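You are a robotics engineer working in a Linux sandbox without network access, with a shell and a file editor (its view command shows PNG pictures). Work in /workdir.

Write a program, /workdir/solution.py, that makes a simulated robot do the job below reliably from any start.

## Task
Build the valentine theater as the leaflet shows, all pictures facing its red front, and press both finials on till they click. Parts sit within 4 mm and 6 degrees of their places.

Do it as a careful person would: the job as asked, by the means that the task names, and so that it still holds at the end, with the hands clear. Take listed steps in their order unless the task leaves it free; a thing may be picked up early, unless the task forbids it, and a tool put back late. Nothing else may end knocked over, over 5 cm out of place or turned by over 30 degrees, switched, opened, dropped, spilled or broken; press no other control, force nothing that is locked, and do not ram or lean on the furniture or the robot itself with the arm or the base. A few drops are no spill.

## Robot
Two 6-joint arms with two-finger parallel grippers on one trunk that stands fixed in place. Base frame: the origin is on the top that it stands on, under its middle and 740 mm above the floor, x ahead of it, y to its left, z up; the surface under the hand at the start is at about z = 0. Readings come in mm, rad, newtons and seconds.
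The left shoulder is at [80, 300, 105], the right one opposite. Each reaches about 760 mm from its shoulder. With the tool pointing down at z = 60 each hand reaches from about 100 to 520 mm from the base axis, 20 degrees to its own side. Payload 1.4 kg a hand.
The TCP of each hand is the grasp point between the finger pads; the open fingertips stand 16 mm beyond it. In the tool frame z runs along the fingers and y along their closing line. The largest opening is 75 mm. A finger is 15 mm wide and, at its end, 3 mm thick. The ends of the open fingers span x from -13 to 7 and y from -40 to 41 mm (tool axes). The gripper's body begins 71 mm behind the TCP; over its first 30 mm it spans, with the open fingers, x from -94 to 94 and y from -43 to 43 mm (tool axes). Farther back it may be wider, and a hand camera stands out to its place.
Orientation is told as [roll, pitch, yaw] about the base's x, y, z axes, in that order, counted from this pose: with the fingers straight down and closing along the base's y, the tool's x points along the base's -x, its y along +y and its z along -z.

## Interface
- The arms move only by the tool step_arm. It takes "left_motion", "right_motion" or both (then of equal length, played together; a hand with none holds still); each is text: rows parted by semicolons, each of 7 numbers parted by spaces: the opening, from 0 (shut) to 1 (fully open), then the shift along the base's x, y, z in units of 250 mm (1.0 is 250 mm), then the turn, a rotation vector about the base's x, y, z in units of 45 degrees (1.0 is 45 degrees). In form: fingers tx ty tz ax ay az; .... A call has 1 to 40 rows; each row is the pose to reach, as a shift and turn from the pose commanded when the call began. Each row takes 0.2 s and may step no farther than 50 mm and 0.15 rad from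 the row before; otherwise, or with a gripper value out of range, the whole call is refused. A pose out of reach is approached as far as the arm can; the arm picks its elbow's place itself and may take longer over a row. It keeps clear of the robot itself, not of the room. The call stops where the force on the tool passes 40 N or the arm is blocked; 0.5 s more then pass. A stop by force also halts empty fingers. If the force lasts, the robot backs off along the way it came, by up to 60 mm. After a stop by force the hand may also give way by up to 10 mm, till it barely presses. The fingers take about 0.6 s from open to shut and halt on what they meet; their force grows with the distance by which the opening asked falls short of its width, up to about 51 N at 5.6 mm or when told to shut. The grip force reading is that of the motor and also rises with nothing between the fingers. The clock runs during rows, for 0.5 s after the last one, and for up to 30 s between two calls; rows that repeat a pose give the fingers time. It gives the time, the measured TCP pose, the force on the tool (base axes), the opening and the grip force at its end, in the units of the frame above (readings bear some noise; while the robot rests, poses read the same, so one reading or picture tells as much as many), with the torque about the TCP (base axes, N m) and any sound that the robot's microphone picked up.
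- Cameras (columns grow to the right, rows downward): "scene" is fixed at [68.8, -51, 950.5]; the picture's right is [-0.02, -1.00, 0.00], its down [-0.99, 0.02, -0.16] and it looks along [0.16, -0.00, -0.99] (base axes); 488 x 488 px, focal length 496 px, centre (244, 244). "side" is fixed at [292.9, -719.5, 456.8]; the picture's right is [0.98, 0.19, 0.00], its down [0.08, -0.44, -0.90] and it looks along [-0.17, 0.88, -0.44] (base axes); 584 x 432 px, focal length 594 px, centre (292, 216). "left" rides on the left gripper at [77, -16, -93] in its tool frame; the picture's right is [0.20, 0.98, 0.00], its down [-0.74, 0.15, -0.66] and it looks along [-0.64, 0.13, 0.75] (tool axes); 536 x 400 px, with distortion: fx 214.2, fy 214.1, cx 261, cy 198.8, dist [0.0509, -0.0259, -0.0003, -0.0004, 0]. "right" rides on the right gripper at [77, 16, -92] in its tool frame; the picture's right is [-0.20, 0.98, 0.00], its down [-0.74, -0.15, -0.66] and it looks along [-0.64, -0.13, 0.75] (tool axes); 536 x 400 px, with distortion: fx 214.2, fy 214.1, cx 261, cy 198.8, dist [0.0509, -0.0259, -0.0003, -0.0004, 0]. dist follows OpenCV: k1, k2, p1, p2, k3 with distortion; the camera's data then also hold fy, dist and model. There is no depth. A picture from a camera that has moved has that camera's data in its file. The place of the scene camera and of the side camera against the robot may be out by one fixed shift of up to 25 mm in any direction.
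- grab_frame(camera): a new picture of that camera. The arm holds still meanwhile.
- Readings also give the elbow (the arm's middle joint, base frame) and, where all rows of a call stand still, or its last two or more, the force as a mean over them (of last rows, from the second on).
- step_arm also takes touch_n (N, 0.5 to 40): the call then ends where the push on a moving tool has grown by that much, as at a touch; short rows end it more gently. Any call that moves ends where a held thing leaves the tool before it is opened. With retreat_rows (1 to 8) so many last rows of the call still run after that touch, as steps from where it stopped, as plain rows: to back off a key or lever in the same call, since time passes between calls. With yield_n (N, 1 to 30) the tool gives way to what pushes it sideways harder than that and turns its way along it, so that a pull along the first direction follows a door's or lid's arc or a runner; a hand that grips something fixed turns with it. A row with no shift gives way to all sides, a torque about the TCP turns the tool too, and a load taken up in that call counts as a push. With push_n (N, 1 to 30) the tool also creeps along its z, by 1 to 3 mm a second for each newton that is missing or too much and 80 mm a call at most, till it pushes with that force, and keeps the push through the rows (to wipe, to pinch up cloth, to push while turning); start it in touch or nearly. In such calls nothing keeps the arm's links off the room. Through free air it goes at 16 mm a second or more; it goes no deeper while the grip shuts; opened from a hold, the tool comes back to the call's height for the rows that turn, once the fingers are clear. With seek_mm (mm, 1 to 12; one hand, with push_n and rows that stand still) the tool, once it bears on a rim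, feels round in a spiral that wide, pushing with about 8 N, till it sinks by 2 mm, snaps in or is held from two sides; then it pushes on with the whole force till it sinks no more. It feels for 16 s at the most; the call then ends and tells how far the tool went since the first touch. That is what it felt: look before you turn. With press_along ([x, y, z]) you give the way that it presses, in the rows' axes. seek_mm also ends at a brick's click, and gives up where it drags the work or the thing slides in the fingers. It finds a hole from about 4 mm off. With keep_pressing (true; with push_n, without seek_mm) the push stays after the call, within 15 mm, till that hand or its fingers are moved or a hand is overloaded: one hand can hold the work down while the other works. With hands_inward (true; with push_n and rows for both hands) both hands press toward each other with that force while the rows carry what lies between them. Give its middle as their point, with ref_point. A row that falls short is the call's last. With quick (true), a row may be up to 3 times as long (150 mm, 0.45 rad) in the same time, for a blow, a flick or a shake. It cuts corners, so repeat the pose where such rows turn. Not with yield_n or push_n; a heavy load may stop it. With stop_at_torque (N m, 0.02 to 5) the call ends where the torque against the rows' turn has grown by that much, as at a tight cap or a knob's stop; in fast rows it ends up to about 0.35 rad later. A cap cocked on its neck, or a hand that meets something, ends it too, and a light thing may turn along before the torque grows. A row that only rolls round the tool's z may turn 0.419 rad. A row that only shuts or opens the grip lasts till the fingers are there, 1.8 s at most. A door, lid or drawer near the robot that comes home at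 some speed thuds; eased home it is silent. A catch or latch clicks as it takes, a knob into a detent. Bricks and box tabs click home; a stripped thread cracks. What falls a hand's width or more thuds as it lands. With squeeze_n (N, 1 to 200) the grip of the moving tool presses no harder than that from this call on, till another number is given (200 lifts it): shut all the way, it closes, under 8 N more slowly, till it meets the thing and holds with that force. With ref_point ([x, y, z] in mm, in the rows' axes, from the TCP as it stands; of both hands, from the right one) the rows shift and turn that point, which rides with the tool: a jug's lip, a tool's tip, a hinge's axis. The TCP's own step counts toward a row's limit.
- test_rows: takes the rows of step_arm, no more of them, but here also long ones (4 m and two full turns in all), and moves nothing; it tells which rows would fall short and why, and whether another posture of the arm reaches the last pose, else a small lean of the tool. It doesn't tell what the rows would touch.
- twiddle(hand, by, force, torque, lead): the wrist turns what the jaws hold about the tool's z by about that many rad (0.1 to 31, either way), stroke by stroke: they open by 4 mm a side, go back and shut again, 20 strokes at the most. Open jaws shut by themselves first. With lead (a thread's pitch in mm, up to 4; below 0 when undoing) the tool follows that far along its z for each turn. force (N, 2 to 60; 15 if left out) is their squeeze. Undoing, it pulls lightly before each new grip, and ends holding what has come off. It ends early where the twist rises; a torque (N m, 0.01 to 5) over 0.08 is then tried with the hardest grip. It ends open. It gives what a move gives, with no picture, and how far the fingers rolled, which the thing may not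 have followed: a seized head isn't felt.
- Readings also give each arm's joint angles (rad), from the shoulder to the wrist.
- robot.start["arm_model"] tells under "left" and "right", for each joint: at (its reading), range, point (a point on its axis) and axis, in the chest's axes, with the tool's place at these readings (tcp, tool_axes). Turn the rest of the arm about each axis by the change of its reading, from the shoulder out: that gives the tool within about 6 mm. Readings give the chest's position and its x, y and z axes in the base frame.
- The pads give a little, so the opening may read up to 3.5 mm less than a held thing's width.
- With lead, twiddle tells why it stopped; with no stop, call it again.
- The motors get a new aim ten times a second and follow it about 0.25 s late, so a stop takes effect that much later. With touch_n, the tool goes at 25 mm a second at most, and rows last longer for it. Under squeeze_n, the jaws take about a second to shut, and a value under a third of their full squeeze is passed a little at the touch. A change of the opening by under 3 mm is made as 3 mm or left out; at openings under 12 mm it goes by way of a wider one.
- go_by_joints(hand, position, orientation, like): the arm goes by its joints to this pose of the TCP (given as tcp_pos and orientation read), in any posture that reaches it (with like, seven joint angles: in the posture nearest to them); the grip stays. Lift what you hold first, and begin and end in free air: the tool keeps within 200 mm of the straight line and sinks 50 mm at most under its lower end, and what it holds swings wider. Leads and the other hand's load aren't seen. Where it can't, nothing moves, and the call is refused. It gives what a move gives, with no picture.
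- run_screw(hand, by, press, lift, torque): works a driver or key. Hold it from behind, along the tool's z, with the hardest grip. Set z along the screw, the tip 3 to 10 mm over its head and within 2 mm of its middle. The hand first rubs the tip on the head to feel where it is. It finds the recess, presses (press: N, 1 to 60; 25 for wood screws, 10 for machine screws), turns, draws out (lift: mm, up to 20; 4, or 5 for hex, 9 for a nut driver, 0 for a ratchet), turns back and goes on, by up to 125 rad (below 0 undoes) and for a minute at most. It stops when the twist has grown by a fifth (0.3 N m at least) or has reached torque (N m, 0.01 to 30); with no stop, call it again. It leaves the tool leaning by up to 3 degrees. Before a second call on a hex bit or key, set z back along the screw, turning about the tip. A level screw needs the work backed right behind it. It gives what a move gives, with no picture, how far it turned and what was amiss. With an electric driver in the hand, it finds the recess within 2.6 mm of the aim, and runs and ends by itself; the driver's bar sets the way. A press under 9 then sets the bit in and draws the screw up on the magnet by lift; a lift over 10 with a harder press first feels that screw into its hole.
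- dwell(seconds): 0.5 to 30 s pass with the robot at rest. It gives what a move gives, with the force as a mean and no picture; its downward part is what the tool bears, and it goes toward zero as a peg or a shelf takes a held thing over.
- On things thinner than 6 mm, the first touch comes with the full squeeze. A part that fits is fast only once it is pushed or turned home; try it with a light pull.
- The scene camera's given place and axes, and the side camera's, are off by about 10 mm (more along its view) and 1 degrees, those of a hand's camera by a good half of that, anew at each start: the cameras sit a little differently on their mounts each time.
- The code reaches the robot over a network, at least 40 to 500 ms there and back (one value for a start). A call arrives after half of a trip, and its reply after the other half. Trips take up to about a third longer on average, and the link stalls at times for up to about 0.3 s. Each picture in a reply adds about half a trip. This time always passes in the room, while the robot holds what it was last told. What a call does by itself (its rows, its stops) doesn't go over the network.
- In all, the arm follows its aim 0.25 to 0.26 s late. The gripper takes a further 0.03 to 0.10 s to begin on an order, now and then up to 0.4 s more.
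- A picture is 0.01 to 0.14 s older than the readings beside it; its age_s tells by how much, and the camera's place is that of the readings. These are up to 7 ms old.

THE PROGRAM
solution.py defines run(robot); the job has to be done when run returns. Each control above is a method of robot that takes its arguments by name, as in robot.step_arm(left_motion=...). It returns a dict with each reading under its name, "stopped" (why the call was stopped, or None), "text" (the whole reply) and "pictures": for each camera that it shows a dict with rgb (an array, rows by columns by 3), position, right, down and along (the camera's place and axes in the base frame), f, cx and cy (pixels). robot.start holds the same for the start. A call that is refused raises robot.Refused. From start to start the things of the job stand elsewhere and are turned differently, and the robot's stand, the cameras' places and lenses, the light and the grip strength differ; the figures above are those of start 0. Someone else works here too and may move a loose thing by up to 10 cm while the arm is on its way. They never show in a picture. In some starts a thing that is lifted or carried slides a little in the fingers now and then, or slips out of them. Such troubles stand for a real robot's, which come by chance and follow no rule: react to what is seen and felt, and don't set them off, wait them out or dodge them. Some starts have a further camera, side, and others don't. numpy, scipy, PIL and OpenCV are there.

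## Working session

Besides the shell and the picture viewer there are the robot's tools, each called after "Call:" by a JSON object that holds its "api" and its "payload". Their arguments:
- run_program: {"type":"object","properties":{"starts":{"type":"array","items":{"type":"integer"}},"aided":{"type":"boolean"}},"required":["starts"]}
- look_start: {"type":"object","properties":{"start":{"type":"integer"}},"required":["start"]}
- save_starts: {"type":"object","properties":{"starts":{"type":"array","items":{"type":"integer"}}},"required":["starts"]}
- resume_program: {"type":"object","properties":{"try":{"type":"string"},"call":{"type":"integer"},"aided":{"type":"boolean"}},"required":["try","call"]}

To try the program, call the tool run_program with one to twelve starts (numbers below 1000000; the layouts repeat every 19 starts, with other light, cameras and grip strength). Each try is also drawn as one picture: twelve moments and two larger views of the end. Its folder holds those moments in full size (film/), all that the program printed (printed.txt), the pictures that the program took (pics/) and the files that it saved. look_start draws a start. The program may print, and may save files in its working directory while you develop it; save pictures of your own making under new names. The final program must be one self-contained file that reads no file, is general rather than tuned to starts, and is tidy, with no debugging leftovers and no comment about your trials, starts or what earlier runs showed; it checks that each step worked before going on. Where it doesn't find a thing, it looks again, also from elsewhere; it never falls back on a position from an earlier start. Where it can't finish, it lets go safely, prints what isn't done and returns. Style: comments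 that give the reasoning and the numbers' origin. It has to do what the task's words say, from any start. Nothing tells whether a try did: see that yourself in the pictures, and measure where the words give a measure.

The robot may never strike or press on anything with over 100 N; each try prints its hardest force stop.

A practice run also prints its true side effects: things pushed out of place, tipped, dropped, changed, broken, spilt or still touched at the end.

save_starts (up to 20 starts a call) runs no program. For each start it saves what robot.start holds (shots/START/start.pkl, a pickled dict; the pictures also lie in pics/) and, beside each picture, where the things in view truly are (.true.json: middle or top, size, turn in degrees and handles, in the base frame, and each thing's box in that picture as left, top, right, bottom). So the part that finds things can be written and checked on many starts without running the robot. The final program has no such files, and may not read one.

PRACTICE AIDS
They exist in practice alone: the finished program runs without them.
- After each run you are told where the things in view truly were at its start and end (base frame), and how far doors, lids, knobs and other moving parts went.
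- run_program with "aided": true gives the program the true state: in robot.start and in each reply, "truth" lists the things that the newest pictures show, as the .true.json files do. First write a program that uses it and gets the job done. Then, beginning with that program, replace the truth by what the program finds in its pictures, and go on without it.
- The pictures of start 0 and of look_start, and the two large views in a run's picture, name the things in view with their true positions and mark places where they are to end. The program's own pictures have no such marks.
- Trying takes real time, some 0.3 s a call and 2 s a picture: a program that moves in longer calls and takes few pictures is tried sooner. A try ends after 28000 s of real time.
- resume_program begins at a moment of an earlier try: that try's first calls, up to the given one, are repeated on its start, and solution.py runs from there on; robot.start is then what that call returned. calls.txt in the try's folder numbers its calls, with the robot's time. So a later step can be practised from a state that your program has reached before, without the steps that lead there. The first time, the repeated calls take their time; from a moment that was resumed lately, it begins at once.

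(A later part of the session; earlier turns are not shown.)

```bash
cd /workdir && grep -n "CARDS:" -A4 src_016/j_grasps.py; grep -n "CARDS:" -A4 runs/017_start55/*.py 2>/dev/null | head; ls runs/017_start55; cat src/c_vision.py
```

```text
30:    if part in CARDS:
31-        # Where the hand would meet a wall, the grooves guide the card down the last bit by themselves.
32-        return [Grasp(slant(c, tilt), (0, y, z), 3, 15, abs(y) / 100 + (0.5 + short / 100) * (short > 0), short=short) for c in along_x
33-                for tilt in range(25, 70, 3) for y in range(-39, 40, 13) for z, short in ((98, 0), (98, 14), (86, 28))]
34-    if part == 'roof':
1262:    if part in CARDS:
1263-        # Where the hand would meet a wall, the grooves guide the card down the last bit by themselves.
1264-        return [Grasp(slant(c, tilt), (0, y, z), 3, 15, abs(y) / 100 + (0.5 + short / 100) * (short > 0), short=short) for c in along_x
1265-                for tilt in range(25, 70, 3) for y in range(-39, 40, 13) for z, short in ((98, 0), (98, 14), (86, 28))]
1266-    if part == 'roof':
--
1460:    if part in CARDS:
1461-        x, depth = GROOVE_STEP * (2 - CARDS.index(part)), WALL_TOP - STAGE_TOP
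1462-        return Place(lambda: [across(x, -0.8, height) @ shift(0, 0, -depth)], walls, depth)
1463-    if part == 'roof':
calls.txt
film
film.png
log.pkl
pics
printed.txt
said.txt
solution.py
# ---------------------------------------------------------------- pictures
# Picture points (uv) are counted from the optical centre and free of distortion, until pixels are read.

class View:
    """One picture, and where its camera is believed to be (T: the axes right, down and along)."""

    def __init__(self, name, picture):
        self.name = name
        self.image = np.ascontiguousarray(picture['rgb'], np.float32) / 128
        # The darkest twentieth of a well-lit picture is under 70.  In an overexposed one light colours merge.
        self.gain = max(1.0, np.percentile(picture['rgb'], 5) / 70) ** 1.25
        self.blank = minimum_filter(picture['rgb'].min(2), 9) > 240
        self.f = np.array([picture['f'], picture.get('fy', picture['f'])], float)
        self.centre = np.array([picture['cx'], picture['cy']], float) - 0.5
        self.dist = np.array(picture.get('dist', np.zeros(5)), float)
        U, _, V = np.linalg.svd(np.array([picture['right'], picture['down'], picture['along']], float).T)
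        self.T = pose(U @ V, picture['position'])

    def project(self, points):
        local = (np.asarray(points, float) - self.T[:3, 3]) @ self.T[:3, :3]
        return local[..., :2] / np.maximum(local[..., 2:], 1e-3) * self.f, local[..., 2]

    def pixels(self, uv):
        x, y = uv[..., 0] / self.f[0], uv[..., 1] / self.f[1]
        k1, k2, p1, p2, k3 = self.dist[:5]
        r2 = np.minimum(x * x + y * y, 2.9)  # beyond the picture's corners the polynomial would fold back
        gain = 1 + r2 * (k1 + r2 * (k2 + r2 * k3))
        return np.stack([x * gain + 2 * p1 * x * y + p2 * (r2 + 2 * x * x),
                         y * gain + 2 * p2 * x * y + p1 * (r2 + 2 * y * y)], -1) * self.f + self.centre

    def inside(self, uv, rim=1):
        p = self.pixels(uv)
        return ((p > rim) & (p < np.array(self.image.shape[1::-1]) - 1 - rim)).all(-1)

    def shows(self, uv):
        """Whether these points are in the picture, and not in a blank white part of it."""
        inside = self.inside(uv, 4)
        column, row = (self.pixels(uv) * inside[:, None]).astype(int).T
        return inside & ~self.blank[row, column]

    def read(self, uv):
        p = self.pixels(uv).astype(np.float32)
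        return cv2.remap(self.image, p[..., 0], p[..., 1], cv2.INTER_LINEAR, borderMode=cv2.BORDER_REPLICATE)


def cast(view, uv, bodies):
    """Depth, colour and the body's number (-1: nothing, -2: unpainted) along the rays through uv.
    bodies: name -> (solids, pose)."""
    rays = np.c_[uv / view.f, np.ones(len(uv))] @ view.T[:3, :3].T
    depth, owner = np.full(len(uv), np.inf), np.full(len(uv), -1)
    colour = np.tile(np.array(COLOURS['room'], float), (len(uv), 1))
    u, v = np.ascontiguousarray(uv.T)
    for number, (solids, T) in enumerate(bodies.values()):
        eye = (view.T[:3, 3] - T[:3, 3]) @ T[:3, :3]
        for solid in solids:
            corners, z = view.project(apply(T, solid.points))
            if z.max() < 5:
                continue
            low, high = corners.min(0), corners.max(0)
            i = np.flatnonzero((u >= low[0]) & (u <= high[0]) & (v >= low[1]) & (v <= high[1]) | (z.min() < 5))
            if not len(i):
                continue
            normals = solid.normals @ T[:3, :3].T
            slope = rays[i] @ normals.T
            facing = slope < -1e-9
            reach = -(solid.normals @ eye + solid.offsets) / np.where(facing, slope, np.maximum(slope, 1e-9))
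            entries = np.where(facing, reach, -np.inf)
            face, entry = entries.argmax(1), entries.max(1)
            hit = (entry > 5) & (entry < np.where(facing, np.inf, reach).min(1)) & (entry < depth[i])
            depth[i[hit]], owner[i[hit]] = entry[hit], (number if solid.painted else -2)
            colour[i[hit]] = (solid.colours * (0.7 + 0.3 * normals[:, 2:]))[face[hit]]  # the light comes from above
    return depth, colour, owner


HALF = 10  # a profile across an edge has this many half-pixel steps to each side
WINDOW = np.exp(-0.5 * ((np.arange(2 * HALF - 1) - HALF + 1) / 4.8) ** 2).astype(np.float32)


class Edges:
    """Points on the edges of the named bodies that should show in a view, each with the colour steps that the
    model expects across it."""

    def __init__(self, view, bodies, names, spacing=6.0):
        self.view = view
        A, B, body = self.segments(view, bodies, names)
        (a, za), (b, zb) = view.project(A), view.project(B)
        length = np.linalg.norm(b - a, axis=1)
        count = np.where(length > 1.5, np.maximum(1, length // spacing), 0).astype(int)
        line = np.repeat(np.arange(len(a)), count)
        s = (np.arange(len(line)) - np.repeat(np.cumsum(count) - count, count) + 0.5) / count[line]
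        uv = a[line] + (b - a)[line] * s[:, None]
        s = s * za[line] / (s * za[line] + (1 - s) * zb[line])  # the same share, in space
        z = za[line] + (zb - za)[line] * s
        across = (b - a)[line, ::-1] * [-1, 1] / length[line, None]
        i = np.flatnonzero(view.shows(uv))
        depth = cast(view, np.r_[uv[i] + 0.02 * across[i], uv[i] - 0.02 * across[i]], bodies)[0]
        i = i[depth.reshape(2, -1).max(0) > z[i] - 0.4]
        steps = (np.arange(2 * HALF) - HALF + 0.5) / 2
        depth, colour, owner = cast(view, (uv[i, None] + across[i, None] * steps[:, None]).reshape(-1, 2), bodies)
        depth, owner = depth.reshape(-1, 2 * HALF), owner.reshape(-1, 2 * HALF)
        jumps = np.diff(np.log(np.minimum(colour * view.gain, 255) + 25).reshape(-1, 2 * HALF, 3), axis=1)
        # Leave out edges without contrast, those in a crowd, and those that run close behind another thing's outline.
        behind = ((owner != body[line[i], None]) & (depth < z[i, None] - 4))[:, HALF - 5:HALF + 5].any(1)
        sizes = np.linalg.norm(jumps, axis=2)
        keep = (sizes[:, HALF - 1] > 0.13) & ((sizes > 0.1).sum(1) < 5) & ~(owner == -2).any(1) & ~behind
        i, self.contrast = i[keep], sizes[keep, HALF - 1]
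        self.uv, self.across, self.line, self.z = uv[i], across[i], line[i], z[i]
        self.body = np.array(list(bodies))[body[self.line]]
        self.points = A[self.line] + (B - A)[self.line] * s[i, None]
        template = gaussian_filter1d(jumps[keep], 2.0, axis=1, mode='constant')  # the lenses blur by about a pixel
        self.template = template / np.sqrt((template ** 2).sum(2) @ WINDOW)[:, None, None]
        # How many pixels each point goes across its edge for a millimetre along each axis.
        self.pull = np.c_[self.across * view.f, -(self.across * self.uv).sum(1)] / self.z[:, None] @ view.T[:3, :3].T

    @staticmethod
    def segments(view, bodies, names):
        """The ends and body numbers of the edges that face the camera, cut off 30 mm before it."""
        rows = [np.zeros((0, 7))]
        for number, (name, (solids, T)) in enumerate(bodies.items()):
            eye = (view.T[:3, 3] - T[:3, 3]) @ T[:3, :3]
            for solid in solids if name in names else ():
                shown = (solid.normals @ eye + solid.offsets > 0)[solid.edges[:, 2:]].sum(1)
                ends = apply(T, solid.points)[solid.edges[shown == 1 if solid.smooth else shown >= 1, :2]]
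                rows.append(np.c_[ends.reshape(-1, 6), np.full(len(ends), number)])
        rows = np.concatenate(rows)
        rows = rows[np.maximum(view.project(rows[:, :3])[1], view.project(rows[:, 3:6])[1]) > 31]
        A, B = rows[:, :3], rows[:, 3:6]
        za, zb = view.project(A)[1][:, None], view.project(B)[1][:, None]
        cut = A + (B - A) * (30 - za) / (zb - za + 1e-9)
        return np.where(za < 30, cut, A), np.where(zb < 30, cut, B), rows[:, 6].astype(int)

    def moves(self, origin):
        """How far each point goes across its edge for a twist about origin."""
        return np.c_[self.pull, np.cross(self.points - origin, self.pull)]

    def match(self, reach):
        """Finds, up to reach pixels to either side of each point, the places that look like its edge."""
        k = self.middle = int(2 * reach) + 2
        steps = (np.arange(2 * (HALF + k)) - HALF - k + 0.5) / 2
        line = self.uv[:, None] + self.across[:, None] * steps[:, None]
        along = self.across[:, None, ::-1] * [1, -1]
        real = sum(self.view.read(line + along * o) for o in range(-2, 3)) / 5
        level = gaussian_filter1d(real, 4.0, axis=1)[:, HALF:HALF + 2 * k + 1] + 0.2
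        real = gaussian_filter1d(np.diff(real, axis=1), 1.2, axis=1)
        windows = np.lib.stride_tricks.sliding_window_view
        dots = np.einsum('nsck,nkc->nsc', windows(real, len(WINDOW), axis=1), (self.template * WINDOW[:, None]).astype(np.float32))
        energy = (windows(real ** 2, len(WINDOW), axis=1) @ WINDOW / level ** 2).sum(2)
        # The likeness is taken on relative steps, which light and colour cast don't change; the place on the
        # plain ones, which don't draw it toward the dark side.
        likeness = (dots / level).sum(2) / np.sqrt(energy + 0.06 ** 2) * self.view.inside(line[:, HALF:HALF + 2 * k + 1])
        d = dots.sum(2)
        before, here, after = d[:, :-2], d[:, 1:-1], d[:, 2:]
        self.merit = np.pad((here > before) & (here >= after), ((0, 0), (1, 1))) * (likeness > 0.35) * likeness ** 2
        self.offset = np.tile((np.arange(2 * k + 1) - k) / 2, (len(d), 1))
        self.offset[:, 1:-1] += np.clip(0.25 * (after - before) / np.maximum(2 * here - before - after, 1e-6), -0.25, 0.25)

    def pick(self, expected, width):
        """Each point's best match within about width of the expected offset: its offset, and its merit (0 to 1)."""
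        merit = self.merit * np.exp(-0.5 * ((self.offset - expected[:, None]) / width) ** 2)
        return self.offset[np.arange(len(merit)), merit.argmax(1)], merit.max(1)

    def search(self, i, J, start, cov, rng):
        """The change of state, likely under cov, that lays most of the points i on matching edges.  J tells how
        the state moves them, start their offsets so far.  Random guesses, ever closer round the best ones."""
        values, vectors = np.linalg.eigh(cov)
        L = vectors * np.sqrt(np.maximum(values, 0))
        _, sizes, V = np.linalg.svd(J @ L / math.sqrt(len(J)), full_matrices=False)
        sizes = sizes[:int(np.clip((sizes > 0.4).sum(), 1, 8))]
        L = L @ V[:len(sizes)].T
        guesses = np.r_[np.zeros((1, len(sizes))), 1.2 * rng.normal(size=(3000, len(sizes)))]
        width = max(1.0, 0.22 * sizes[0])
        every = slice(None, None, 1 + len(i) // 400)
        for _ in range(6):
            table = gaussian_filter1d(self.merit[i[every]], 2 * width, axis=1, mode='constant') * 5 * width
            table -= table.mean(1, keepdims=True)
            column = np.rint(2 * (guesses @ (J[every] @ L).T + start[every])).astype(int) + self.middle
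            gain = table[np.arange(len(table)), np.clip(column, 0, 2 * self.middle)].mean(1) - 0.003 * (guesses ** 2).sum(1)
            guesses = np.repeat(guesses[np.argsort(-gain)[:24]], 40, 0)
            guesses[1:] += rng.normal(size=guesses[1:].shape) * np.minimum(0.5 * width / sizes, 0.6)
            width = max(0.8, 0.7 * width)
        return L @ guesses[0]


def overhead(view, z, xs, ys, step):
    """The picture redrawn as a map of the level z; rows go along x and columns along y."""
    X, Y = np.meshgrid(np.arange(*xs, step), np.arange(*ys, step), indexing='ij')
    uv, depth = view.project(np.stack([X, Y, np.full(X.shape, z)], -1))
    return view.read(uv) * (view.inside(uv) & (depth > 0))[..., None], X, Y


def red_plates(view, z, size, xs, ys, count):
    """The poses, best first, at which a level red plate of this size may lie at the height z."""
    image, X, Y = overhead(view, z, xs, ys, 3.0)
    r, g, b = np.moveaxis(image + 0.05, -1, 0)
    red = np.clip((r / np.maximum(g, b) - 1.4) / 0.4, 0, 1).astype(np.float32)  # the paint has 2, wood 1.25
    u, v = np.meshgrid(*[np.arange(-135, 136, 3.0)] * 2, indexing='ij')
    best, turn = np.full(red.shape, -1.0), np.zeros(red.shape)
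    for degrees in range(-90, 90, 3):
        c, s = math.cos(degrees * DEG), math.sin(degrees * DEG)
        out = np.maximum(np.abs(c * u + s * v) - size[0] / 2, np.abs(c * v - s * u) - size[1] / 2)
        plate, rim = out < 0, (out > 3) & (out < 18)
        score = cv2.filter2D(red, -1, (plate / plate.sum() - rim / rim.sum()).astype(np.float32), borderType=cv2.BORDER_CONSTANT)
        turn[score > best] = degrees
        best = np.maximum(best, score)
    found = []
    while len(found) < count and best.max() > 0.25:
        i = np.unravel_index(best.argmax(), best.shape)
        found.append(pose(rz(turn[i]), (X[i], Y[i], 0)))
        best[np.hypot(X - X[i], Y - Y[i]) < 45] = 0
    return found


def hue(rgb):
    """What is left of a colour without its brightness."""
    logs = np.log(np.asarray(rgb, np.float32) + 12)
    return logs - logs.mean(-1, keepdims=True)


def bare(view, points, bodies):
    """Whether the bare board or table should show in line with each of these points, and the colour there."""
    uv, depth = view.project(points)
    _, colour, owner = cast(view, uv, bodies)
    return np.isin(owner, [k for k, name in enumerate(bodies) if name in ('board', 'room')]) & view.inside(uv) & (depth > 0), colour


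def cover(view, bodies, solids, colour, rests, middle, radius, step):
    """How much of a loose thing's outline shows its colour instead of the ground's (-1 to 1), for each of the
    poses that it can rest in, shifted over a square grid round middle.  bodies is all else, which may hide it
    or have its colour."""
    z = apply(rests[0], np.concatenate([solid.points for solid in solids]))[:, 2].mean()
    rim = int(max(np.abs(solid.points).max() for solid in solids) * 1.7 / step) + 2
    n = int(radius / step) + rim
    image, X, Y = overhead(view, z, *[(c - n * step, c + (n + 0.5) * step) for c in middle[:2]], step)
    ground, expected = bare(view, np.c_[X.ravel(), Y.ravel(), np.full(X.size, z)], bodies)
    ground, expected = ground.reshape(X.shape), hue(expected).reshape(image.shape)
    change, wanted = hue(128 * image) - expected, hue(COLOURS[colour]) - expected
    change -= np.median(change[ground], axis=0) if ground.any() else 0  # the camera's colour cast
    share = (change * wanted).sum(-1) / np.maximum((wanted ** 2).sum(-1), 1e-3)
    astray = np.linalg.norm(change - share[..., None] * wanted, axis=-1) > 0.2
    # The ground stays under a share of 0.15, and in a pale picture the thing has 0.5.  Glints on the gold are
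    # up to 9 mm wide and have the ground's hue; what may be one counts half.
    evidence = (np.clip((share - 0.27) / 0.12, -1, 1) * ~astray * ground).astype(np.float32)
    filled = cv2.morphologyEx(evidence, cv2.MORPH_CLOSE, cv2.getStructuringElement(cv2.MORPH_ELLIPSE, (1 + 2 * round(5 / step),) * 2))
    evidence = np.maximum(evidence, np.minimum(filled, 0.5)) * ground
    eye, outlines = view.T[:3, 3] - (*middle[:2], 0), np.zeros((len(rests), 2 * rim + 1, 2 * rim + 1), np.float32)
    for rest, outline in zip(rests, outlines):
        for solid in solids:
            rays = apply(rest, solid.points) - eye
            flat = (eye[:2] + rays[:, :2] * (z - eye[2]) / np.minimum(rays[:, 2:], -1)) / step + rim
            cv2.fillConvexPoly(outline, cv2.convexHull(np.rint(16 * flat[:, ::-1]).astype(np.int32)), 1, shift=4)
    return np.array([cv2.filter2D(evidence, -1, outline)[rim:-rim, rim:-rim] for outline in outlines]) / max(1, outlines[0].sum())
```

```bash
cd /workdir && cat src/d_arm.py src/e_belief.py src/f_space.py
```

```text
# ---------------------------------------------------------------- an arm's geometry
# From robot.start["arm_model"].  Angles are counted as on the right arm, the fifth from its middle.

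UPPER_ARM, FOREARM, CROOK, WRIST, TOOL = 264.0, 252.24, 0.2402, 73.9, np.array([43.9, 0.0, 166.5])
# The elbow is kept from straightening, where the robot's own solver gives up.
LIMITS = np.array([(-2.4, 2.4), (-1.2, 2.05), (0.48, 2.9), (-1.535, 1.535), (-1.535, 1.535), (-2.059, 2.059)])
# How far each joint gives (rad for each N m): in its motor, as found by pressing, and unread beyond its motor,
# as fitted to camera poses.
SERVO, FLEX = np.array([3, 3, 3, 70, 65, 70]) / 1000, np.array([0, 0.7, 1, 4.5, 12.5, 0]) / 1000
SIDE = dict(left=1, right=-1)
OTHER = dict(left='right', right='left')
FIRST_JOINT = {hand: shift(60, 300 * side, 105) for hand, side in SIDE.items()}  # in the robot's base frame


def spin(axis, angles):
    R = np.zeros(np.shape(angles) + (3, 3))
    i, j = (axis + 1) % 3, (axis + 2) % 3
    R[..., axis, axis] = 1
    R[..., i, i] = R[..., j, j] = np.cos(angles)
    R[..., j, i], R[..., i, j] = np.sin(angles), -np.sin(angles)
    return R


class Links:
    """The places of an arm's joints for the angles q (one set, or a row of them); base is its first joint's pose."""

    def __init__(self, base, q):
        self.swing = base[:3, :3] @ spin(2, q[..., 0])
        self.upper = self.swing @ spin(1, q[..., 1])
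        self.fore = self.swing @ spin(1, q[..., 1] + q[..., 2] - CROOK)
        self.last = self.swing @ spin(1, q[..., 1] + q[..., 2] + q[..., 3])
        self.R = self.last @ spin(0, q[..., 4]) @ spin(2, q[..., 5])
        self.shoulder = base[:3, 3] + 20 * self.swing[..., 0]
        self.elbow = self.shoulder + UPPER_ARM * self.upper[..., 2]
        self.wrist = self.elbow + FOREARM * self.fore[..., 2]
        self.knuckle = self.wrist + WRIST * self.last[..., 2]
        self.tcp = self.knuckle + self.R @ TOOL
        self.pivots = (base[:3, 3], self.shoulder, self.elbow, self.wrist, self.knuckle, self.knuckle)
        self.axes = (base[:3, 2], *[self.swing[..., 1]] * 3, self.last[..., 0], self.R[..., 2])

    def tool(self):
        return pose(self.R, self.tcp)

    def jacobian(self):
        return np.r_[np.cross(self.axes, self.tcp - np.array(self.pivots)).T, np.array(self.axes).T]

    def sag(self):
        """How far each joint gives under the arm's weight, beyond what its motor reads (rad)."""
        kilos = np.array([1.3, 1.2, 0.45, 0.4, 0.7])
        middles = np.array([(self.shoulder + self.elbow) / 2, 0.45 * self.elbow + 0.55 * self.wrist,
                            (self.wrist + self.knuckle) / 2, self.knuckle + 15 * self.R[:, 2], self.knuckle + 75 * self.R[:, 2]])
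        levers = [kilos[k:] @ (middles[k:] - self.pivots[k + 1]) for k in range(5)]
        torques = 0.00981 * (np.cross(levers, (0, 0, -1)) * self.axes[1:]).sum(1)
        return np.r_[0, torques] * FLEX


def solve(base, T):
    """The joint angles that put the tool at T.  Out of reach, the elbow comes out straight, beyond its limit."""
    T = inv(base) @ T
    x, y, z = T[:3, 3] - T[:3, :3] @ TOOL
    swing = math.atan2(y, x)
    R = spin(2, -swing) @ T[:3, :3]
    pitch = (math.atan2(R[0, 2], R[2, 2]) + math.pi / 2) % (2 * math.pi) - math.pi / 2
    out, up = math.hypot(x, y) - 20 - WRIST * math.sin(pitch), z - WRIST * math.cos(pitch)
    bend = math.acos(min(1, max(-1, (out ** 2 + up ** 2 - UPPER_ARM ** 2 - FOREARM ** 2) / (2 * UPPER_ARM * FOREARM))))
    lean = math.atan2(out, up) - math.atan2(FOREARM * math.sin(bend), UPPER_ARM + FOREARM * math.cos(bend))
    return np.array([swing, lean, bend + CROOK, pitch - lean - bend - CROOK,
                     math.asin(min(1, max(-1, -R[1, 2]))), math.atan2(R[1, 0], R[1, 1])])


def leeway(q):
    """The least distance of any joint from its limits (rad)."""
    return float(np.minimum(q - LIMITS[:, 0], LIMITS[:, 1] - q).min())


LINK_BOXES = dict(upper=((-45, 45), (-45, 45), (-60, UPPER_ARM + 45)), fore=((-75, 35), (-42, 42), (-40, FOREARM + 40)),
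                  last=((-85, 36), (-36, 36), (-36, WRIST + 36)))
LINK_SOLIDS = {link: [box(*ranges, None)] for link, ranges in LINK_BOXES.items()}
# ---------------------------------------------------------------- what is known, and how well

SLACK = spread(0.6, 0.13)  # what the model of an arm's errors leaves unexplained in a new posture


class Belief:
    """A Kalman filter.  Each entry has six degrees of freedom, and is a pose or a list of six numbers:
    a thing's or a fixed camera's pose (a held part's in the tool frame), and for each hand its base, the
    offsets of its joints, its camera's mount and its slack (a twist of the tool)."""

    def __init__(self):
        self.value, self.span, self.cov = {}, {}, np.zeros((0, 0))
        self.holder = {}  # part -> the hand that it rides with
        self.angles, self.opening, self.play = {}, {}, dict(left=0.0, right=0.0)
        self.mast = None  # the scene camera's stand, as a box to keep clear of
        self.rng = np.random.default_rng(0)

    def set(self, name, value, cov):
        """Starts an entry afresh, unrelated to the others."""
        if name not in self.span:
            self.span[name] = slice(len(self.cov), len(self.cov) + 6)
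            self.cov = np.pad(self.cov, (0, 6))
        s = self.span[name]
        self.value[name] = np.array(value, float)
        self.cov[s, :] = self.cov[:, s] = 0
        self.cov[s, s] = cov

    def loosen(self, names, cov):
        """These things may have moved as one, by a twist with this spread: a held part about the pads, others
        about the first one's origin."""
        pivot = PADS if names[0] in self.holder else self.value[names[0]][:3, 3]
        G = np.zeros((len(self.cov), 6))
        for name in names:
            G[self.span[name]] = carry(self.value[name][:3, 3] - pivot)
        self.cov = self.cov + G @ cov @ G.T

    def strain(self, hand):
        """A push bends the arm beyond its motors, which the readings don't show."""
        self.cov[self.span[hand + ' slack'], self.span[hand + ' slack']] += SLACK

    def changed(self, values, change):
        return {name: (nudge if v.ndim == 2 else np.add)(v, change[self.span[name]]) for name, v in values.items()}

    def read_arm(self, hand, angles, opening):
        """Takes a hand's new readings.  Its slack is kept over a short way and forgotten over a long one."""
        step = angles - self.angles.get(hand, angles)
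        self.angles[hand], self.opening[hand] = angles, opening
        self.play[hand] = float(np.clip(self.play[hand] - 0.5 * step[0], -0.0013, 0.0013))  # the first joint's backlash
        if hand + ' slack' in self.span:
            kept, s = math.exp(-norm(step) / 0.35), self.span[hand + ' slack']
            self.value[hand + ' slack'] *= kept
            self.cov[s, :] *= kept
            self.cov[:, s] *= kept
            self.cov[s, s] += (1 - kept ** 2) * SLACK

    def error(self, hand, angles):
        """By how much the true angles exceed the read ones."""
        return self.value[hand + ' joints'] + Links(self.value[hand + ' base'], angles).sag() + np.eye(6)[0] * self.play[hand]

    def links(self, hand):
        return Links(self.value[hand + ' base'], self.angles[hand] + self.error(hand, self.angles[hand]))

    def tool(self, hand):
        return nudge(self.links(hand).tool(), self.value[hand + ' slack'])

    def angles_for(self, hand, T):
        """The angles that the motors read when the tool truly is at T."""
        q = solve(self.value[hand + ' base'], T)
        return q - self.error(hand, q - self.value[hand + ' joints'])

    def rider(self, name):
        """The hand that a part or a camera rides with, if any."""
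        return self.holder.get(name) or next((hand for hand in SIDE if name == hand + ' camera'), None)

    def pose(self, name):
        hand = self.rider(name)
        return self.tool(hand) @ self.value[name] if hand else self.value[name]

    def tool_rows(self, hand):
        """How the state twists the tool."""
        rows, links = np.zeros((6, len(self.cov))), self.links(hand)
        rows[:, self.span[hand + ' base']] = carry(links.tcp - self.value[hand + ' base'][:3, 3])
        rows[:, self.span[hand + ' joints']] = links.jacobian()
        rows[:, self.span[hand + ' slack']] = np.eye(6)
        return rows

    def rows(self, name):
        """How the state twists a thing or a camera."""
        rows, hand = np.zeros((6, len(self.cov))), self.rider(name)
        R = self.tool(hand)[:3, :3] if hand else np.eye(3)
        rows[:, self.span[name]] = both(R)
        return rows + carry(R @ self.value[name][:3, 3]) @ self.tool_rows(hand) if hand else rows

    def doubt(self, name):
        rows = self.rows(name)
        return rows @ self.cov @ rows.T

    def put(self, part, T, cov):
        """The part now stands by itself at T."""
        self.holder.pop(part, None)
        self.set(part, T, cov)

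    def sunk(self, part, held, mm):
        """How a part sits in the fingers after sliding straight down from the pose held."""
        return shift(*-mm * self.tool(self.holder[part])[2, :3]) @ held

    def forget(self, part):
        self.holder.pop(part, None)
        self.value.pop(part, None)

    def things(self):
        return [name for name in SHAPES if name in self.value]

    def bodies(self, camera):
        """All that this camera may see: name -> (solids, pose)."""
        bodies = {name: (SHAPES[name].solids, self.pose(name)) for name in self.things()}
        for hand in SIDE:
            if hand + ' base' in self.value:
                links, tool = self.links(hand), self.tool(hand)
                for side in (-1, 1):
                    bodies[f'{hand} finger {side}'] = (FINGERS[side], tool @ shift(0, side * self.opening[hand] / 2, 0))
                bodies[hand + ' palm'] = (PALM if camera == hand + ' camera' else PALM + STALK, tool)
                for link, start in (('upper', links.shoulder), ('fore', links.elbow), ('last', links.wrist)):
                    bodies[f'{hand} {link}'] = (LINK_SOLIDS[link], pose(getattr(links, link), start))
        return bodies

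    def edges(self, view, names):
        """The named things' edges in a view, and how the state moves each of their points."""
        view.T = self.pose(view.name)
        bodies = self.bodies(view.name)
        E = Edges(view, bodies, names)
        J = -E.moves(view.T[:3, 3]) @ self.rows(view.name)
        for name in set(E.body):
            if name in self.span:
                moves = E.moves(bodies[name][1][:3, 3])[E.body == name] @ self.rows(name)
            else:  # a finger
                hand = name.split()[0]
                moves = E.moves(self.tool(hand)[:3, 3])[E.body == name] @ self.tool_rows(hand)
            J[E.body == name] += moves
        # A point is good to 0.45 px; the points of one edge share 0.2 px and 0.12 mm of bias besides.
        E.weight = 1 / (0.45 ** 2 + np.bincount(E.line)[E.line] * (0.2 ** 2 + (0.12 * view.f[0] / E.z) ** 2))
        return E, J

    @staticmethod
    def refine(sets, change, mean, cov, widths):
        """Gauss-Newton from change on, under the prior (mean, cov).  sets: edges, their rows, the points to use."""
        for width in widths:
            H, pull = np.zeros(cov.shape), np.zeros(len(cov))
            for E, J, used in sets:
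                offset, merit = E.pick(J @ change, width)
                weighted = J.T * (merit * E.weight * used)
                H, pull = H + weighted @ J, pull + weighted @ (offset - J @ mean)
            after = np.linalg.solve(np.eye(len(cov)) + cov @ H, cov)
            change = mean + after @ pull
        return change, (after + after.T) / 2

    def catch(self, views, names, unsure):
        """A first, wide-reaching fit: in each view the camera by the things that are known well, then the
        unsure things by themselves.  Gives the change of state and leaves the filter as it was."""
        before, cov, total = self.value, self.cov, np.zeros(len(self.cov))
        for view in views:
            E, J = self.edges(view, names)
            doubt = np.sqrt(((J @ cov) * J).sum(1))
            if len(doubt) < 8 or np.percentile(doubt, 98) < 1.0:
                continue
            E.match(np.clip(3 * np.percentile(doubt, 98), 5, 45))
            change = np.zeros(len(cov))
            for used in (~np.isin(E.body, unsure), np.isin(E.body, unsure)):
                i = np.flatnonzero(used)
                if len(i) < 8:
                    continue
                guess = change
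                if np.percentile(((J[i] @ cov) * J[i]).sum(1), 90) > 1:
                    guess = change + E.search(i, J[i], J[i] @ change, cov, self.rng)
                guess, after = self.refine([(E, J, used)], guess, change, cov, (1.5, 1.0))
                if E.pick(J @ guess, 1.5)[1][i].mean() > 0.3:
                    change, cov = guess, 0.97 * after + 0.03 * cov * (np.abs(J @ guess).max() > 8)
            total += change
            self.value = self.changed(before, total)
        self.value = before
        return total

    def see(self, views, unsure=(), names=None):
        """Learns from pictures that were taken with nothing moving.  Gives, for each thing and each camera, how
        well its edges were met (0 to 1; a right fit has over 0.5) and how many points told so."""
        names = names or self.things()
        before, total = self.value, self.catch(views, names, unsure)
        for _ in range(4):
            self.value = self.changed(before, total)
            sets = [(E, J) for E, J in (self.edges(view, names) for view in views) if len(J)]
            for E, J in sets:
                E.match(3)
            change, cov = self.refine([(E, J, 1) for E, J in sets], 0 * total, -total, self.cov, (1.6, 1.2, 0.9, 0.8))
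            total = total + change
            if all(np.percentile(np.abs(J @ change), 97) < 0.8 for E, J in sets):
                break
        self.value, self.cov = self.changed(before, total), cov
        merits = {name: [] for name in [*names, *[view.name for view in views]]}
        for E, J in sets:
            merit = E.pick(J @ change, 1.0)[1]
            merits[E.view.name] += list(merit)
            for name in set(E.body):
                merits[name] += list(merit[E.body == name])
        return {name: (float(np.mean(m)) if m else 0.0, len(m)) for name, m in merits.items()}



# ---------------------------------------------------------------- keeping clear

REACH = np.array([400, 400, 350, 220, 170, 100])  # about how many mm of the hand a radian of each joint moves


def hand_balls(hand, opening):
    """Balls (x, y, z, radius) that cover a hand, in its tool frame."""
    finger = np.c_[FINGER_CLOUD + (0, opening / 2, 0), np.zeros(len(FINGER_CLOUD))]
    return np.r_[finger, finger * (1, -1, 1, 1), PALM_BALLS, [(80, -16 * SIDE[hand], -110, 27)]]


def hand_boxes(hand, opening):
    """Boxes that cover a hand, in its tool frame."""
    cuts = (15.5, 5, -5, -14, -23, -32, -42, -52, -62)
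    back, outer = (np.interp(-np.array(cuts[1:]), -FINGER[:, 0], FINGER[:, k]) for k in (1, 4))
    y = -16 * SIDE[hand]
    return [((x, 7), (-w - opening / 2, w + opening / 2), (z1, z0)) for x, w, z0, z1 in zip(back, outer, cuts, cuts[1:])] + [
        ((-95, 8), (-48, 48), (-92, -59)), ((-95, -10), (-33, 33), (-205, -92)), ((-10, 60), (-25, 25), (-136, -104)),
        ((56, 104), (y - 24, y + 24), (-134, -86))]


class Blocks:
    """A set of boxes, each given as (pose, ranges)."""

    def __init__(self, boxes):
        ranges = np.array([ranges for _, ranges in boxes], float)
        self.axes = np.concatenate([T[:3, :3] for T, _ in boxes], 1).astype(np.float32)
        self.middles = (np.array([T[:3, 3] @ T[:3, :3] for T, _ in boxes]) + ranges.mean(2)).ravel().astype(np.float32)
        self.halves = (np.diff(ranges).ravel() / 2).astype(np.float32)

    def distance(self, points):
        """From each point to the nearest box."""
        out = np.maximum(np.abs(points.reshape(-1, 3).astype(np.float32) @ self.axes - self.middles) - self.halves, 0) ** 2
        return np.sqrt((out[:, 0::3] + out[:, 1::3] + out[:, 2::3]).min(1)).reshape(points.shape[:-1])


class Space:
    """The room that one arm has, with this opening and with the load (points in the tool frame) in its hand.
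    Things named in without are left out, and so is the other arm if it is named there."""

    def __init__(self, belief, hand, opening, load=None, without=(), more=()):
        self.belief, self.hand, self.base = belief, hand, belief.value[hand + ' base']
        self.balls = hand_balls(hand, opening)
        if load is not None:
            self.balls = np.r_[self.balls, np.c_[load, np.zeros(len(load))]]
        other = OTHER[hand]
        boxes = [(belief.pose(name), ranges) for name in belief.things() for ranges in SHAPES[name].boxes
                 if name not in without and belief.holder.get(name) != hand]
        boxes += [belief.mast, (belief.value[other + ' base'], ((-65, 65), (-65, 65), (-105, 50))), *more]
        if other not in without:
            links = belief.links(other)
            boxes += [(belief.tool(other), ranges) for ranges in hand_boxes(other, belief.opening[other])]
            boxes += [(pose(getattr(links, link), start), LINK_BOXES[link])
                      for link, start in (('upper', links.shoulder), ('fore', links.elbow), ('last', links.wrist))]
        self.blocks = Blocks(boxes)
        self.own = Blocks([(np.eye(4), LINK_BOXES['upper'])]), Blocks([(self.base, ((-65, 65), (-65, 65), (-105, 50)))])

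    def clearance(self, Q):
        """The least distance to anything, for each row of true joint angles."""
        L = Links(self.base, np.atleast_2d(Q))
        hand = L.tcp[:, None] + self.balls[:, :3] @ L.R.transpose(0, 2, 1)
        arm = np.stack([L.knuckle, L.knuckle - 55 * L.last[..., 0], (L.shoulder + L.elbow) / 2]
                       + [L.elbow + (L.wrist - L.elbow) * share for share in (0, 0.25, 0.5, 0.75, 1)], 1)
        near = np.minimum.reduce([self.blocks.distance(hand), self.own[1].distance(hand),
                                  self.own[0].distance((hand - L.shoulder[:, None]) @ L.upper)])
        return np.minimum((near - self.balls[:, 3]).min(1), self.blocks.distance(arm).min(1) - 48)

    def rating(self, tools):
        """How well the arm can take these tool poses: the least leeway of its joints, and the least clearance."""
        Q = np.array([solve(self.base, T) for T in tools])
        free = min(leeway(q - self.belief.value[self.hand + ' joints']) for q in Q)
        return free, float(self.clearance(Q).min()) if free > 0 else 0.0

    def route(self, start, goal, margin):
        """Joint angles (as read) to go through from start to goal, or None.  Two trees grow toward each other.
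        Near either end, where the hand is among things, it is enough not to come closer than it is there."""
        offset = self.belief.error(self.hand, goal) / 2 + self.belief.error(self.hand, start) / 2
        ends, rng = np.array([start, goal]), self.belief.rng
        least = 0.75 * self.clearance(ends + offset)

        def free(a, b):
            """How far from a to b the way is clear, as a share."""
            shares = np.linspace(0, 1, 2 + int(norm((b - a) * REACH) / 9))[1:]
            for k in range(0, len(shares), 12):
                Q = a + (b - a) * shares[k:k + 12, None]
                needed = np.minimum(margin, (least + 0.1 * np.linalg.norm((Q[:, None] - ends) * REACH, axis=2)).min(1))
                bad = np.flatnonzero(self.clearance(Q + offset) < needed)
                if len(bad):
                    return max(0, k + bad[0] - 1) / len(shares)
            return 1.0

        def grow(tree, toward):
            nearest = min(tree, key=lambda way: norm((way[-1] - toward) * REACH))
            share = free(nearest[-1], toward)
            if share > 0:
                tree.append(nearest + [nearest[-1] + (toward - nearest[-1]) * share])
            return share

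        trees = [[start]], [[goal]]
        way = [start, goal] if free(start, goal) == 1 else None
        for k in range(0 if way else 600):
            first, second = trees[k % 2], trees[1 - k % 2]
            near = first[rng.integers(len(first))][-1]
            if k % 3 == 0:  # upward is where there most often is room
                toward = solve(self.base, nudge(Links(self.base, near).tool(), np.r_[rng.normal((0, 0, 90), 40), rng.normal(0, 0.15, 3)]))
            else:
                toward = near + (second[0][0] - near) * rng.uniform(0, 0.6) + rng.normal(size=6) * rng.uniform(0.05, 0.5)
            if grow(first, np.clip(toward, LIMITS[:, 0] + 0.04, LIMITS[:, 1] - 0.04)) > 0 and grow(second, first[-1][-1]) == 1:
                way = trees[0][-1] + trees[1][-1][-2::-1]
                break
        if way is None:
            return None
        short = [way.pop(0)]
        while way:
            k = next(k for k in range(len(way) - 1, -1, -1) if k == 0 or free(short[-1], way[k]) == 1)
            short, way = short + [way[k]], way[k + 1:]
        return short
```

```bash
cd /workdir && cat src/g_hands.py src/h_survey.py src/i_eyes.py
```

```text
# ---------------------------------------------------------------- moving and looking

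class Trouble(Exception):
    """A step didn't work."""


class Dropped(Trouble):
    """A part has left the fingers."""


ROW = np.r_[[250.0] * 3, [45 * DEG] * 3]  # the units of step_arm's rows
OPEN = 75.0


class Hands:
    """Moves the hands to true poses in the board's frame, and keeps the belief up to date."""

    def __init__(self, robot, belief):
        self.robot, self.belief = robot, belief
        self.reading, self.reply = {}, None
        self.note(robot.start)
        self.aim = dict(self.reading)  # what the next call's rows count from, in the terms of the readings
        self.grip = dict(left=OPEN, right=OPEN)
        self.lenses = {hand: View(hand + ' camera', robot.start['pictures'][hand]) for hand in SIDE}

    def note(self, reply):
        self.reply = reply
        for hand in SIDE:
            R = Rotation.from_euler('xyz', reply[hand + '_orientation']).as_matrix() @ DOWN
            self.reading[hand] = pose(R, reply[hand + '_tcp_pos'])
            self.belief.read_arm(hand, solve(FIRST_JOINT[hand], self.reading[hand]), reply[hand + '_gripper_width'])

    def play(self, hand, aims, **options):
        """Commands these poses, one a row."""
        for k in range(0, len(aims), 40):
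            rows = [(self.grip[hand] / OPEN, *gap(T, self.aim[hand]) / ROW) for T in aims[k:k + 40]]
            text = '; '.join(' '.join(f'{v:.5f}' for v in row) for row in rows)
            try:
                self.note(self.robot.step_arm(**{hand + '_motion': text}, **options))
            except self.robot.Refused as refusal:
                raise Trouble(f'a move of the {hand} hand was refused: {refusal}') from refusal
            self.aim[hand] = aims[k:k + 40][-1]
            if hand in self.belief.holder.values() and (self.belief.opening[hand] < 0.8 or 'left the tool' in str(self.reply['stopped'])):
                self.aim[hand] = self.reading[hand]
                raise Dropped(f'a part slipped out of the {hand} hand')
            if self.reply['stopped'] or any('out of reach' in key for key in self.reply):
                self.aim[hand] = self.reading[hand]
                raise Trouble(f'the {hand} hand was stopped: {self.reply["stopped"] or "out of reach"}')

    def glide(self, hand, aims):
        """Plays aims in free air.  The arm comes to rest a little off its aim, about half of it by chance;
        counting the next rows from nearer to where it is makes up for the other half."""
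        self.play(hand, aims)
        if not self.touches(hand):
            self.aim[hand] = nudge(self.aim[hand], 0.6 * gap(self.reading[hand], self.aim[hand]))

    def as_read(self, hand, T, give=0.0):
        """What the readings say when the tool truly is at T.  With give (a push in N times the joints' give):
        where they would have to be aimed for the tool to press straight down there."""
        q = self.belief.angles_for(hand, nudge(T, -self.belief.value[hand + ' slack']))
        return Links(FIRST_JOINT[hand], q - give * Links(FIRST_JOINT[hand], q).jacobian()[2] / 1000).tool()

    def line(self, hand, tools, step=6.0):
        """Aims along straight lines from the present aim through these true poses, about step mm a row."""
        aims = [self.aim[hand]]
        for T in tools:
            start = aims[-1]
            twist = gap(self.as_read(hand, T), start)
            count = 1 + int(max(norm(twist[:3]), 300 * norm(twist[3:])) / step)
            aims += [nudge(start, twist * (k + 1) / count) for k in range(count)]
        return aims[1:]

    def slide(self, hand, *tools, step=6.0):
        """Goes straight through free air."""
        self.glide(hand, self.line(hand, tools, step))

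    def settle(self, hand, T, mm=0.4, degrees=0.3, tries=4):
        """Works the tool to T against the joints' friction."""
        for _ in range(tries):
            off = gap(T, self.belief.tool(hand))
            if norm(off[:3]) < mm and norm(off[3:]) < degrees * DEG:
                break
            self.slide(hand, T)

    def space(self, hand, **more):
        """The room for this hand as it is now, with what it holds."""
        held = [apply(self.belief.value[part], SHAPES[part].cloud) for part, holder in self.belief.holder.items() if holder == hand]
        return Space(self.belief, hand, max(self.belief.opening[hand], self.grip[hand]), held[0] if held else None, **more)

    def way(self, hand, T, margin=16.0):
        return self.space(hand).route(self.belief.angles[hand], self.belief.angles_for(hand, T), margin)

    def travel(self, hand, T, margin=16.0):
        """Goes round whatever is in the way."""
        way = next(filter(None, (self.way(hand, T, least) for least in sorted({margin, 16.0, 8.0}, reverse=True))), None)
        if way is None:
            raise Trouble(f'no free way for the {hand} hand')
        aims = []
        for a, b in zip(way, way[1:]):
            # Each stretch starts and ends slowly, so that the arm, which trails its aim, cuts no corner.
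            L = Links(FIRST_JOINT[hand], np.linspace(a, b, 21))
            length = max(np.linalg.norm(np.diff(L.tcp, axis=0), axis=1).max() / 42, np.linalg.norm(np.diff(L.R, axis=0), axis=(1, 2)).max() / 0.185)
            count = int(20 * length * math.pi / 2) + 2
            aims += [Links(FIRST_JOINT[hand], a + (b - a) * (1 - math.cos(math.pi * (k + 1) / count)) / 2).tool() for k in range(count)]
        self.glide(hand, aims)

    def lift(self, hand):
        """The upward force on the tool (N)."""
        return self.reply[hand + '_ft_force'][2]

    def touches(self, hand):
        """In free air the force reads 0 with a noise of 0.85 N along each axis."""
        return norm(self.reply[hand + '_ft_force']) > 4.5

    def raised(self, hand, T, mm):
        """The tool pose T made higher by up to mm, as far as the arm reaches."""
        poses = (shift(0, 0, z) @ T for z in np.arange(mm, 0, -3))
        return next((U for U in poses if leeway(self.belief.angles_for(hand, U)) > 0.04), T)

    def fingers(self, hand, opening, **options):
        self.grip[hand] = opening
        self.play(hand, [self.aim[hand]] * 3, **options)
        return self.belief.opening[hand]

    def view(self, camera):
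        picture = self.robot.grab_frame(camera=camera)['pictures'][camera]
        return View(camera + ' camera', picture)

# ---------------------------------------------------------------- finding the kit

def packed():
    """Where the kit's board holds each thing, with the doubt of that.  The holders leave the cards room to
    lean, and the walls room to shift; the roof and the finials are loose, and are searched for."""
    upright = spread((1.5, 1.5, 0.2), (0.3, 1.0, 0.5))
    kit = dict(board=(np.eye(4), spread(0, 0)), room=(np.eye(4), spread(0, 0)), leaflet=(LEAFLET, spread(0, 0)),
               stage=(np.eye(4), spread((1, 1, 0.1), (0.03, 0.03, 0.3))),
               wall_a=(shift(72, 150, BOARD_TOP), spread((1.5, 0.8, 0.2), (0.5, 0.2, 0.5))),
               wall_b=(shift(72, 230, BOARD_TOP), spread((1.5, 0.8, 0.2), (0.5, 0.2, 0.5))),
               cat=(shift(-100, -187.1, BOARD_TOP), upright), heart=(shift(-100, -262, BOARD_TOP), upright))
    for colour, x in RACK.items():
        kit[colour] = pose(ry(-1.5), (x, -195, BOARD_TOP)), spread((0.6, 1.5, 0.2), (0.2, 2.0, 0.3))
    return kit


def find_board(belief, start):
    """Lays the kit's model over the scene camera's first picture.  The stage's red front (33 x 164) tells
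    roughly where it is; of several red patches the one is taken at which the rest of the kit fits, too."""
    view = View('scene camera', start['pictures']['scene'])
    told, best = view.T, None
    for front in red_plates(view, STAGE_TOP, (33, 164), (40, 620), (-480, 480), 4):
        view.T = told
        for name, (T, cov) in packed().items():
            belief.set(name, T, cov)
        board = front @ shift(69, 0, 0)
        # Tilting this camera about the board changes its picture little, shifting it much.
        T = inv(board) @ told
        belief.set('scene camera', T, carry(T[:3, 3]) @ spread((5, 5, 20), (1.2, 1.2, 2.5)) @ carry(T[:3, 3]).T)
        fit = belief.see([view], names=['board', 'stage', 'wall_a', 'wall_b', *CARDS])['scene camera']
        if best is None or fit[0] > best[0]:
            best = fit[0], dict(belief.value), belief.cov.copy()
        if fit[0] > 0.45:
            break
    if best is None or best[0] < 0.25:
        raise Trouble('the theater kit is not in sight')
    _, belief.value, belief.cov = best
    # The camera's told tilt is off by about a degree, which is worse than knowing that the table is level.
    T = belief.value['scene camera']
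    R = rz(heading(T @ inv(told)))
    origin = pose(R, (*(T[:3, 3] - R @ told[:3, 3])[:2], 0))
    foot, head = apply(origin, (-50, 0, 0)), T[:3, 3]
    up = (head - foot) / norm(head - foot)
    belief.mast = pose(rot(np.cross((0, 0, 1), up)), foot), ((-50, 50), (-50, 50), (0, norm(head - foot)))
    # The figures below are the means and spreads of the arms' errors, as fitted to many camera poses.
    for hand in SIDE:
        belief.set(hand + ' base', origin @ FIRST_JOINT[hand] @ pose(rot((0, -0.02, 0)), (0, 0, -1.6)),
                   spread((16, 16, 2), (0.25, 0.3, 1.3)))
        belief.set(hand + ' joints', (0, 0.008, -0.004, 0, 0, 0.014), np.diag(np.array([0.001, 0.007, 0.007, 0.033, 0.02, 0.016]) ** 2))
        belief.set(hand + ' slack', np.zeros(6), SLACK)
        tool = pose(Rotation.from_euler('xyz', start[hand + '_orientation']).as_matrix() @ DOWN, start[hand + '_tcp_pos'])
        mount = inv(tool) @ View(hand, start['pictures'][hand]).T
        belief.set(hand + ' camera', shift(-3, 0, 4) @ mount, spread(7, 0.9))

class Eyes:
    """Chooses where to look from, and looks."""

    def __init__(self, hands):
        self.hands, self.belief = hands, hands.belief

    def look(self, *cameras):
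        return [self.hands.view(camera) for camera in cameras]

    def follow(self, views, *moves):
        """Learns from views in which things may have moved.  A move is their names, its likely size (about the
        pads, for a held part) and, if the first of them may be somewhere else altogether, its pose there.
        One fit keeps all near where it was, and one for each move reaches that wide.  Edges mislead where they
        are few, so a wide fit has to be clearly better.  Gives the fit of each thing."""
        belief, trials = self.belief, []
        for names, doubt in {names[0]: (names, doubt) for names, doubt, *_ in reversed(moves)}.values():
            belief.loosen(names, 0.05 ** 2 * doubt)
        for names, doubt, *elsewhere in moves:
            wide = copy.deepcopy(belief)
            wide.value.update(zip(names, elsewhere))
            wide.loosen(names, doubt)
            trials.append((names, wide))
        near = best = belief.see(views, moves[0][0])
        lead = 6  # in well-met edge points; a wrong fit has a merit of about 0.25
        for names, wide in trials:
            fits = wide.see(views, names)
            gain = sum((fits[name][0] - 0.29) * fits[name][1] - (near[name][0] - 0.25) * near[name][1] for name in names)
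            if gain > lead:
                say('WIDE', names[0], round(gain), np.round(near[names[0]], 2), np.round(fits[names[0]], 2), tw(gap(wide.pose(names[0]), belief.pose(names[0]))))
                lead, best, belief.value, belief.cov = gain, fits, wide.value, wide.cov
        self.fits = best  #dev
        return best

    def vantages(self, hand, target, distances, margin, count, more=(), lowest=0):
        """Tool poses from which the hand's camera has the target before it, clear of the fingers, each at the
        first of these distances at which there is room."""
        belief, rng, found = self.belief, self.belief.rng, []
        space, eye = self.hands.space(hand, more=more), belief.value[hand + ' camera'][:3, 3]
        x, y = (target - belief.value[hand + ' base'][:3, 3])[:2]
        for _ in range(600):
            R = rz(math.atan2(y, x) / DEG + rng.normal(0, 40)) @ ry(rng.uniform(-80, 15)) @ rx(rng.normal(0, 15)) @ DOWN
            sight = R @ (rng.uniform(-0.8, -0.15), rng.normal(0, 0.3), 1)
            for distance in distances:
                T = pose(R, target - sight / norm(sight) * distance - R @ eye)
                free, clear = space.rating([T])
                if free > 0.12 and clear > margin and apply(T, eye)[2] > lowest:
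                    found.append(T)
                    break
            if len(found) == count:
                break
        return found

    def watch(self, hand, target, moves, rows, more=(), lowest=0):
        """Takes the hand to where its camera adds most to what the other hand's tells about rows(belief), if
        things have made these moves.  It keeps clear of the boxes in more, and its camera above lowest.  Where
        there is no such place, it stays."""
        def looked(trial, camera):
            """The covariance that a look would leave.  Faint edges count little: the light may wipe them out."""
            E, J = trial.edges(self.hands.lenses[camera], [name for names, _ in moves for name in names])
            weight = 0.6 * E.weight * np.minimum(E.contrast / 0.6, 1) ** 2
            return np.linalg.solve(np.eye(len(trial.cov)) + trial.cov @ (J.T * weight) @ J, trial.cov)

        def doubt(T):
            trial = copy.deepcopy(moved)
            trial.read_arm(hand, trial.angles_for(hand, T), trial.opening[hand])
            return np.trace(rows(trial) @ looked(trial, hand) @ rows(trial).T)

        moved = copy.deepcopy(self.belief)
        for move in moves:
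            moved.loosen(*move)
        moved.cov = looked(moved, OTHER[hand])
        places = self.vantages(hand, np.array(target, float), range(120, 330, 25), 22, 40, more, lowest)
        place = next((T for T in sorted(places, key=doubt)[:6] if self.hands.way(hand, T)), None)
        say('watch', len(places), None if place is None else (round(doubt(place), 2), apply(place, self.belief.value[hand + ' camera'][:3, 3])))
        if place is not None:
            self.hands.travel(hand, place)

    def rise(self, hand):
        """From the start, where the fingers may hang between the walls, straight up; the arm gets no higher
        than 170 mm unless it also tilts the tool."""
        hands, start = self.hands, self.hands.reading[hand]
        aims = [pose(ry(-np.interp(z, (150, 170, 300), (0, 10, 45))) @ start[:3, :3], (*start[:2, 3], z))
                for z in np.linspace(start[2, 3], 300, 16)[1:]]
        hands.play(hand, aims)

    def calibrate(self, hand):
        """Learns the camera's mount from the fingers' outlines, and the arm's errors from views of the kit."""
        belief, fingers, good = self.belief, [f'{hand} finger {side}' for side in (-1, 1)], 0
        for _ in range(9):
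            # Until a first view has fitted, the arm's place is unsure by some 20 mm, so it keeps far off.
            target = np.array((0, SIDE[hand] * (0, -70, 90, -20)[good], 30.0))
            places = self.vantages(hand, target, (210, 260, 310) if good else (280, 320, 360), 30 if good else 60, 12)
            steep = [T for T in places if T[2, 2] < -0.85] or places
            places = places if good > 1 else steep  # with the fingers before the light board
            places.sort(key=lambda T: -norm(belief.angles_for(hand, T) - belief.angles[hand]) * (good > 0))
            place = next((T for T in places if self.hands.way(hand, T)), None)
            if place is None:
                continue
            self.hands.grip[hand] = (OPEN, 25, 50, OPEN)[good]
            self.hands.travel(hand, place, margin=25 if good else 50)
            view, before = self.hands.view(hand), (belief.value, belief.cov.copy())
            met = belief.see([view], names=fingers)[view.name][0], belief.see([view])[view.name][0]
            if min(met) > 0.42:
                good += 1
            else:
                belief.value, belief.cov = before
            if good == 4:
                return
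        if good < 2:
            raise Trouble(f"the {hand} hand's camera doesn't make out the kit")
```

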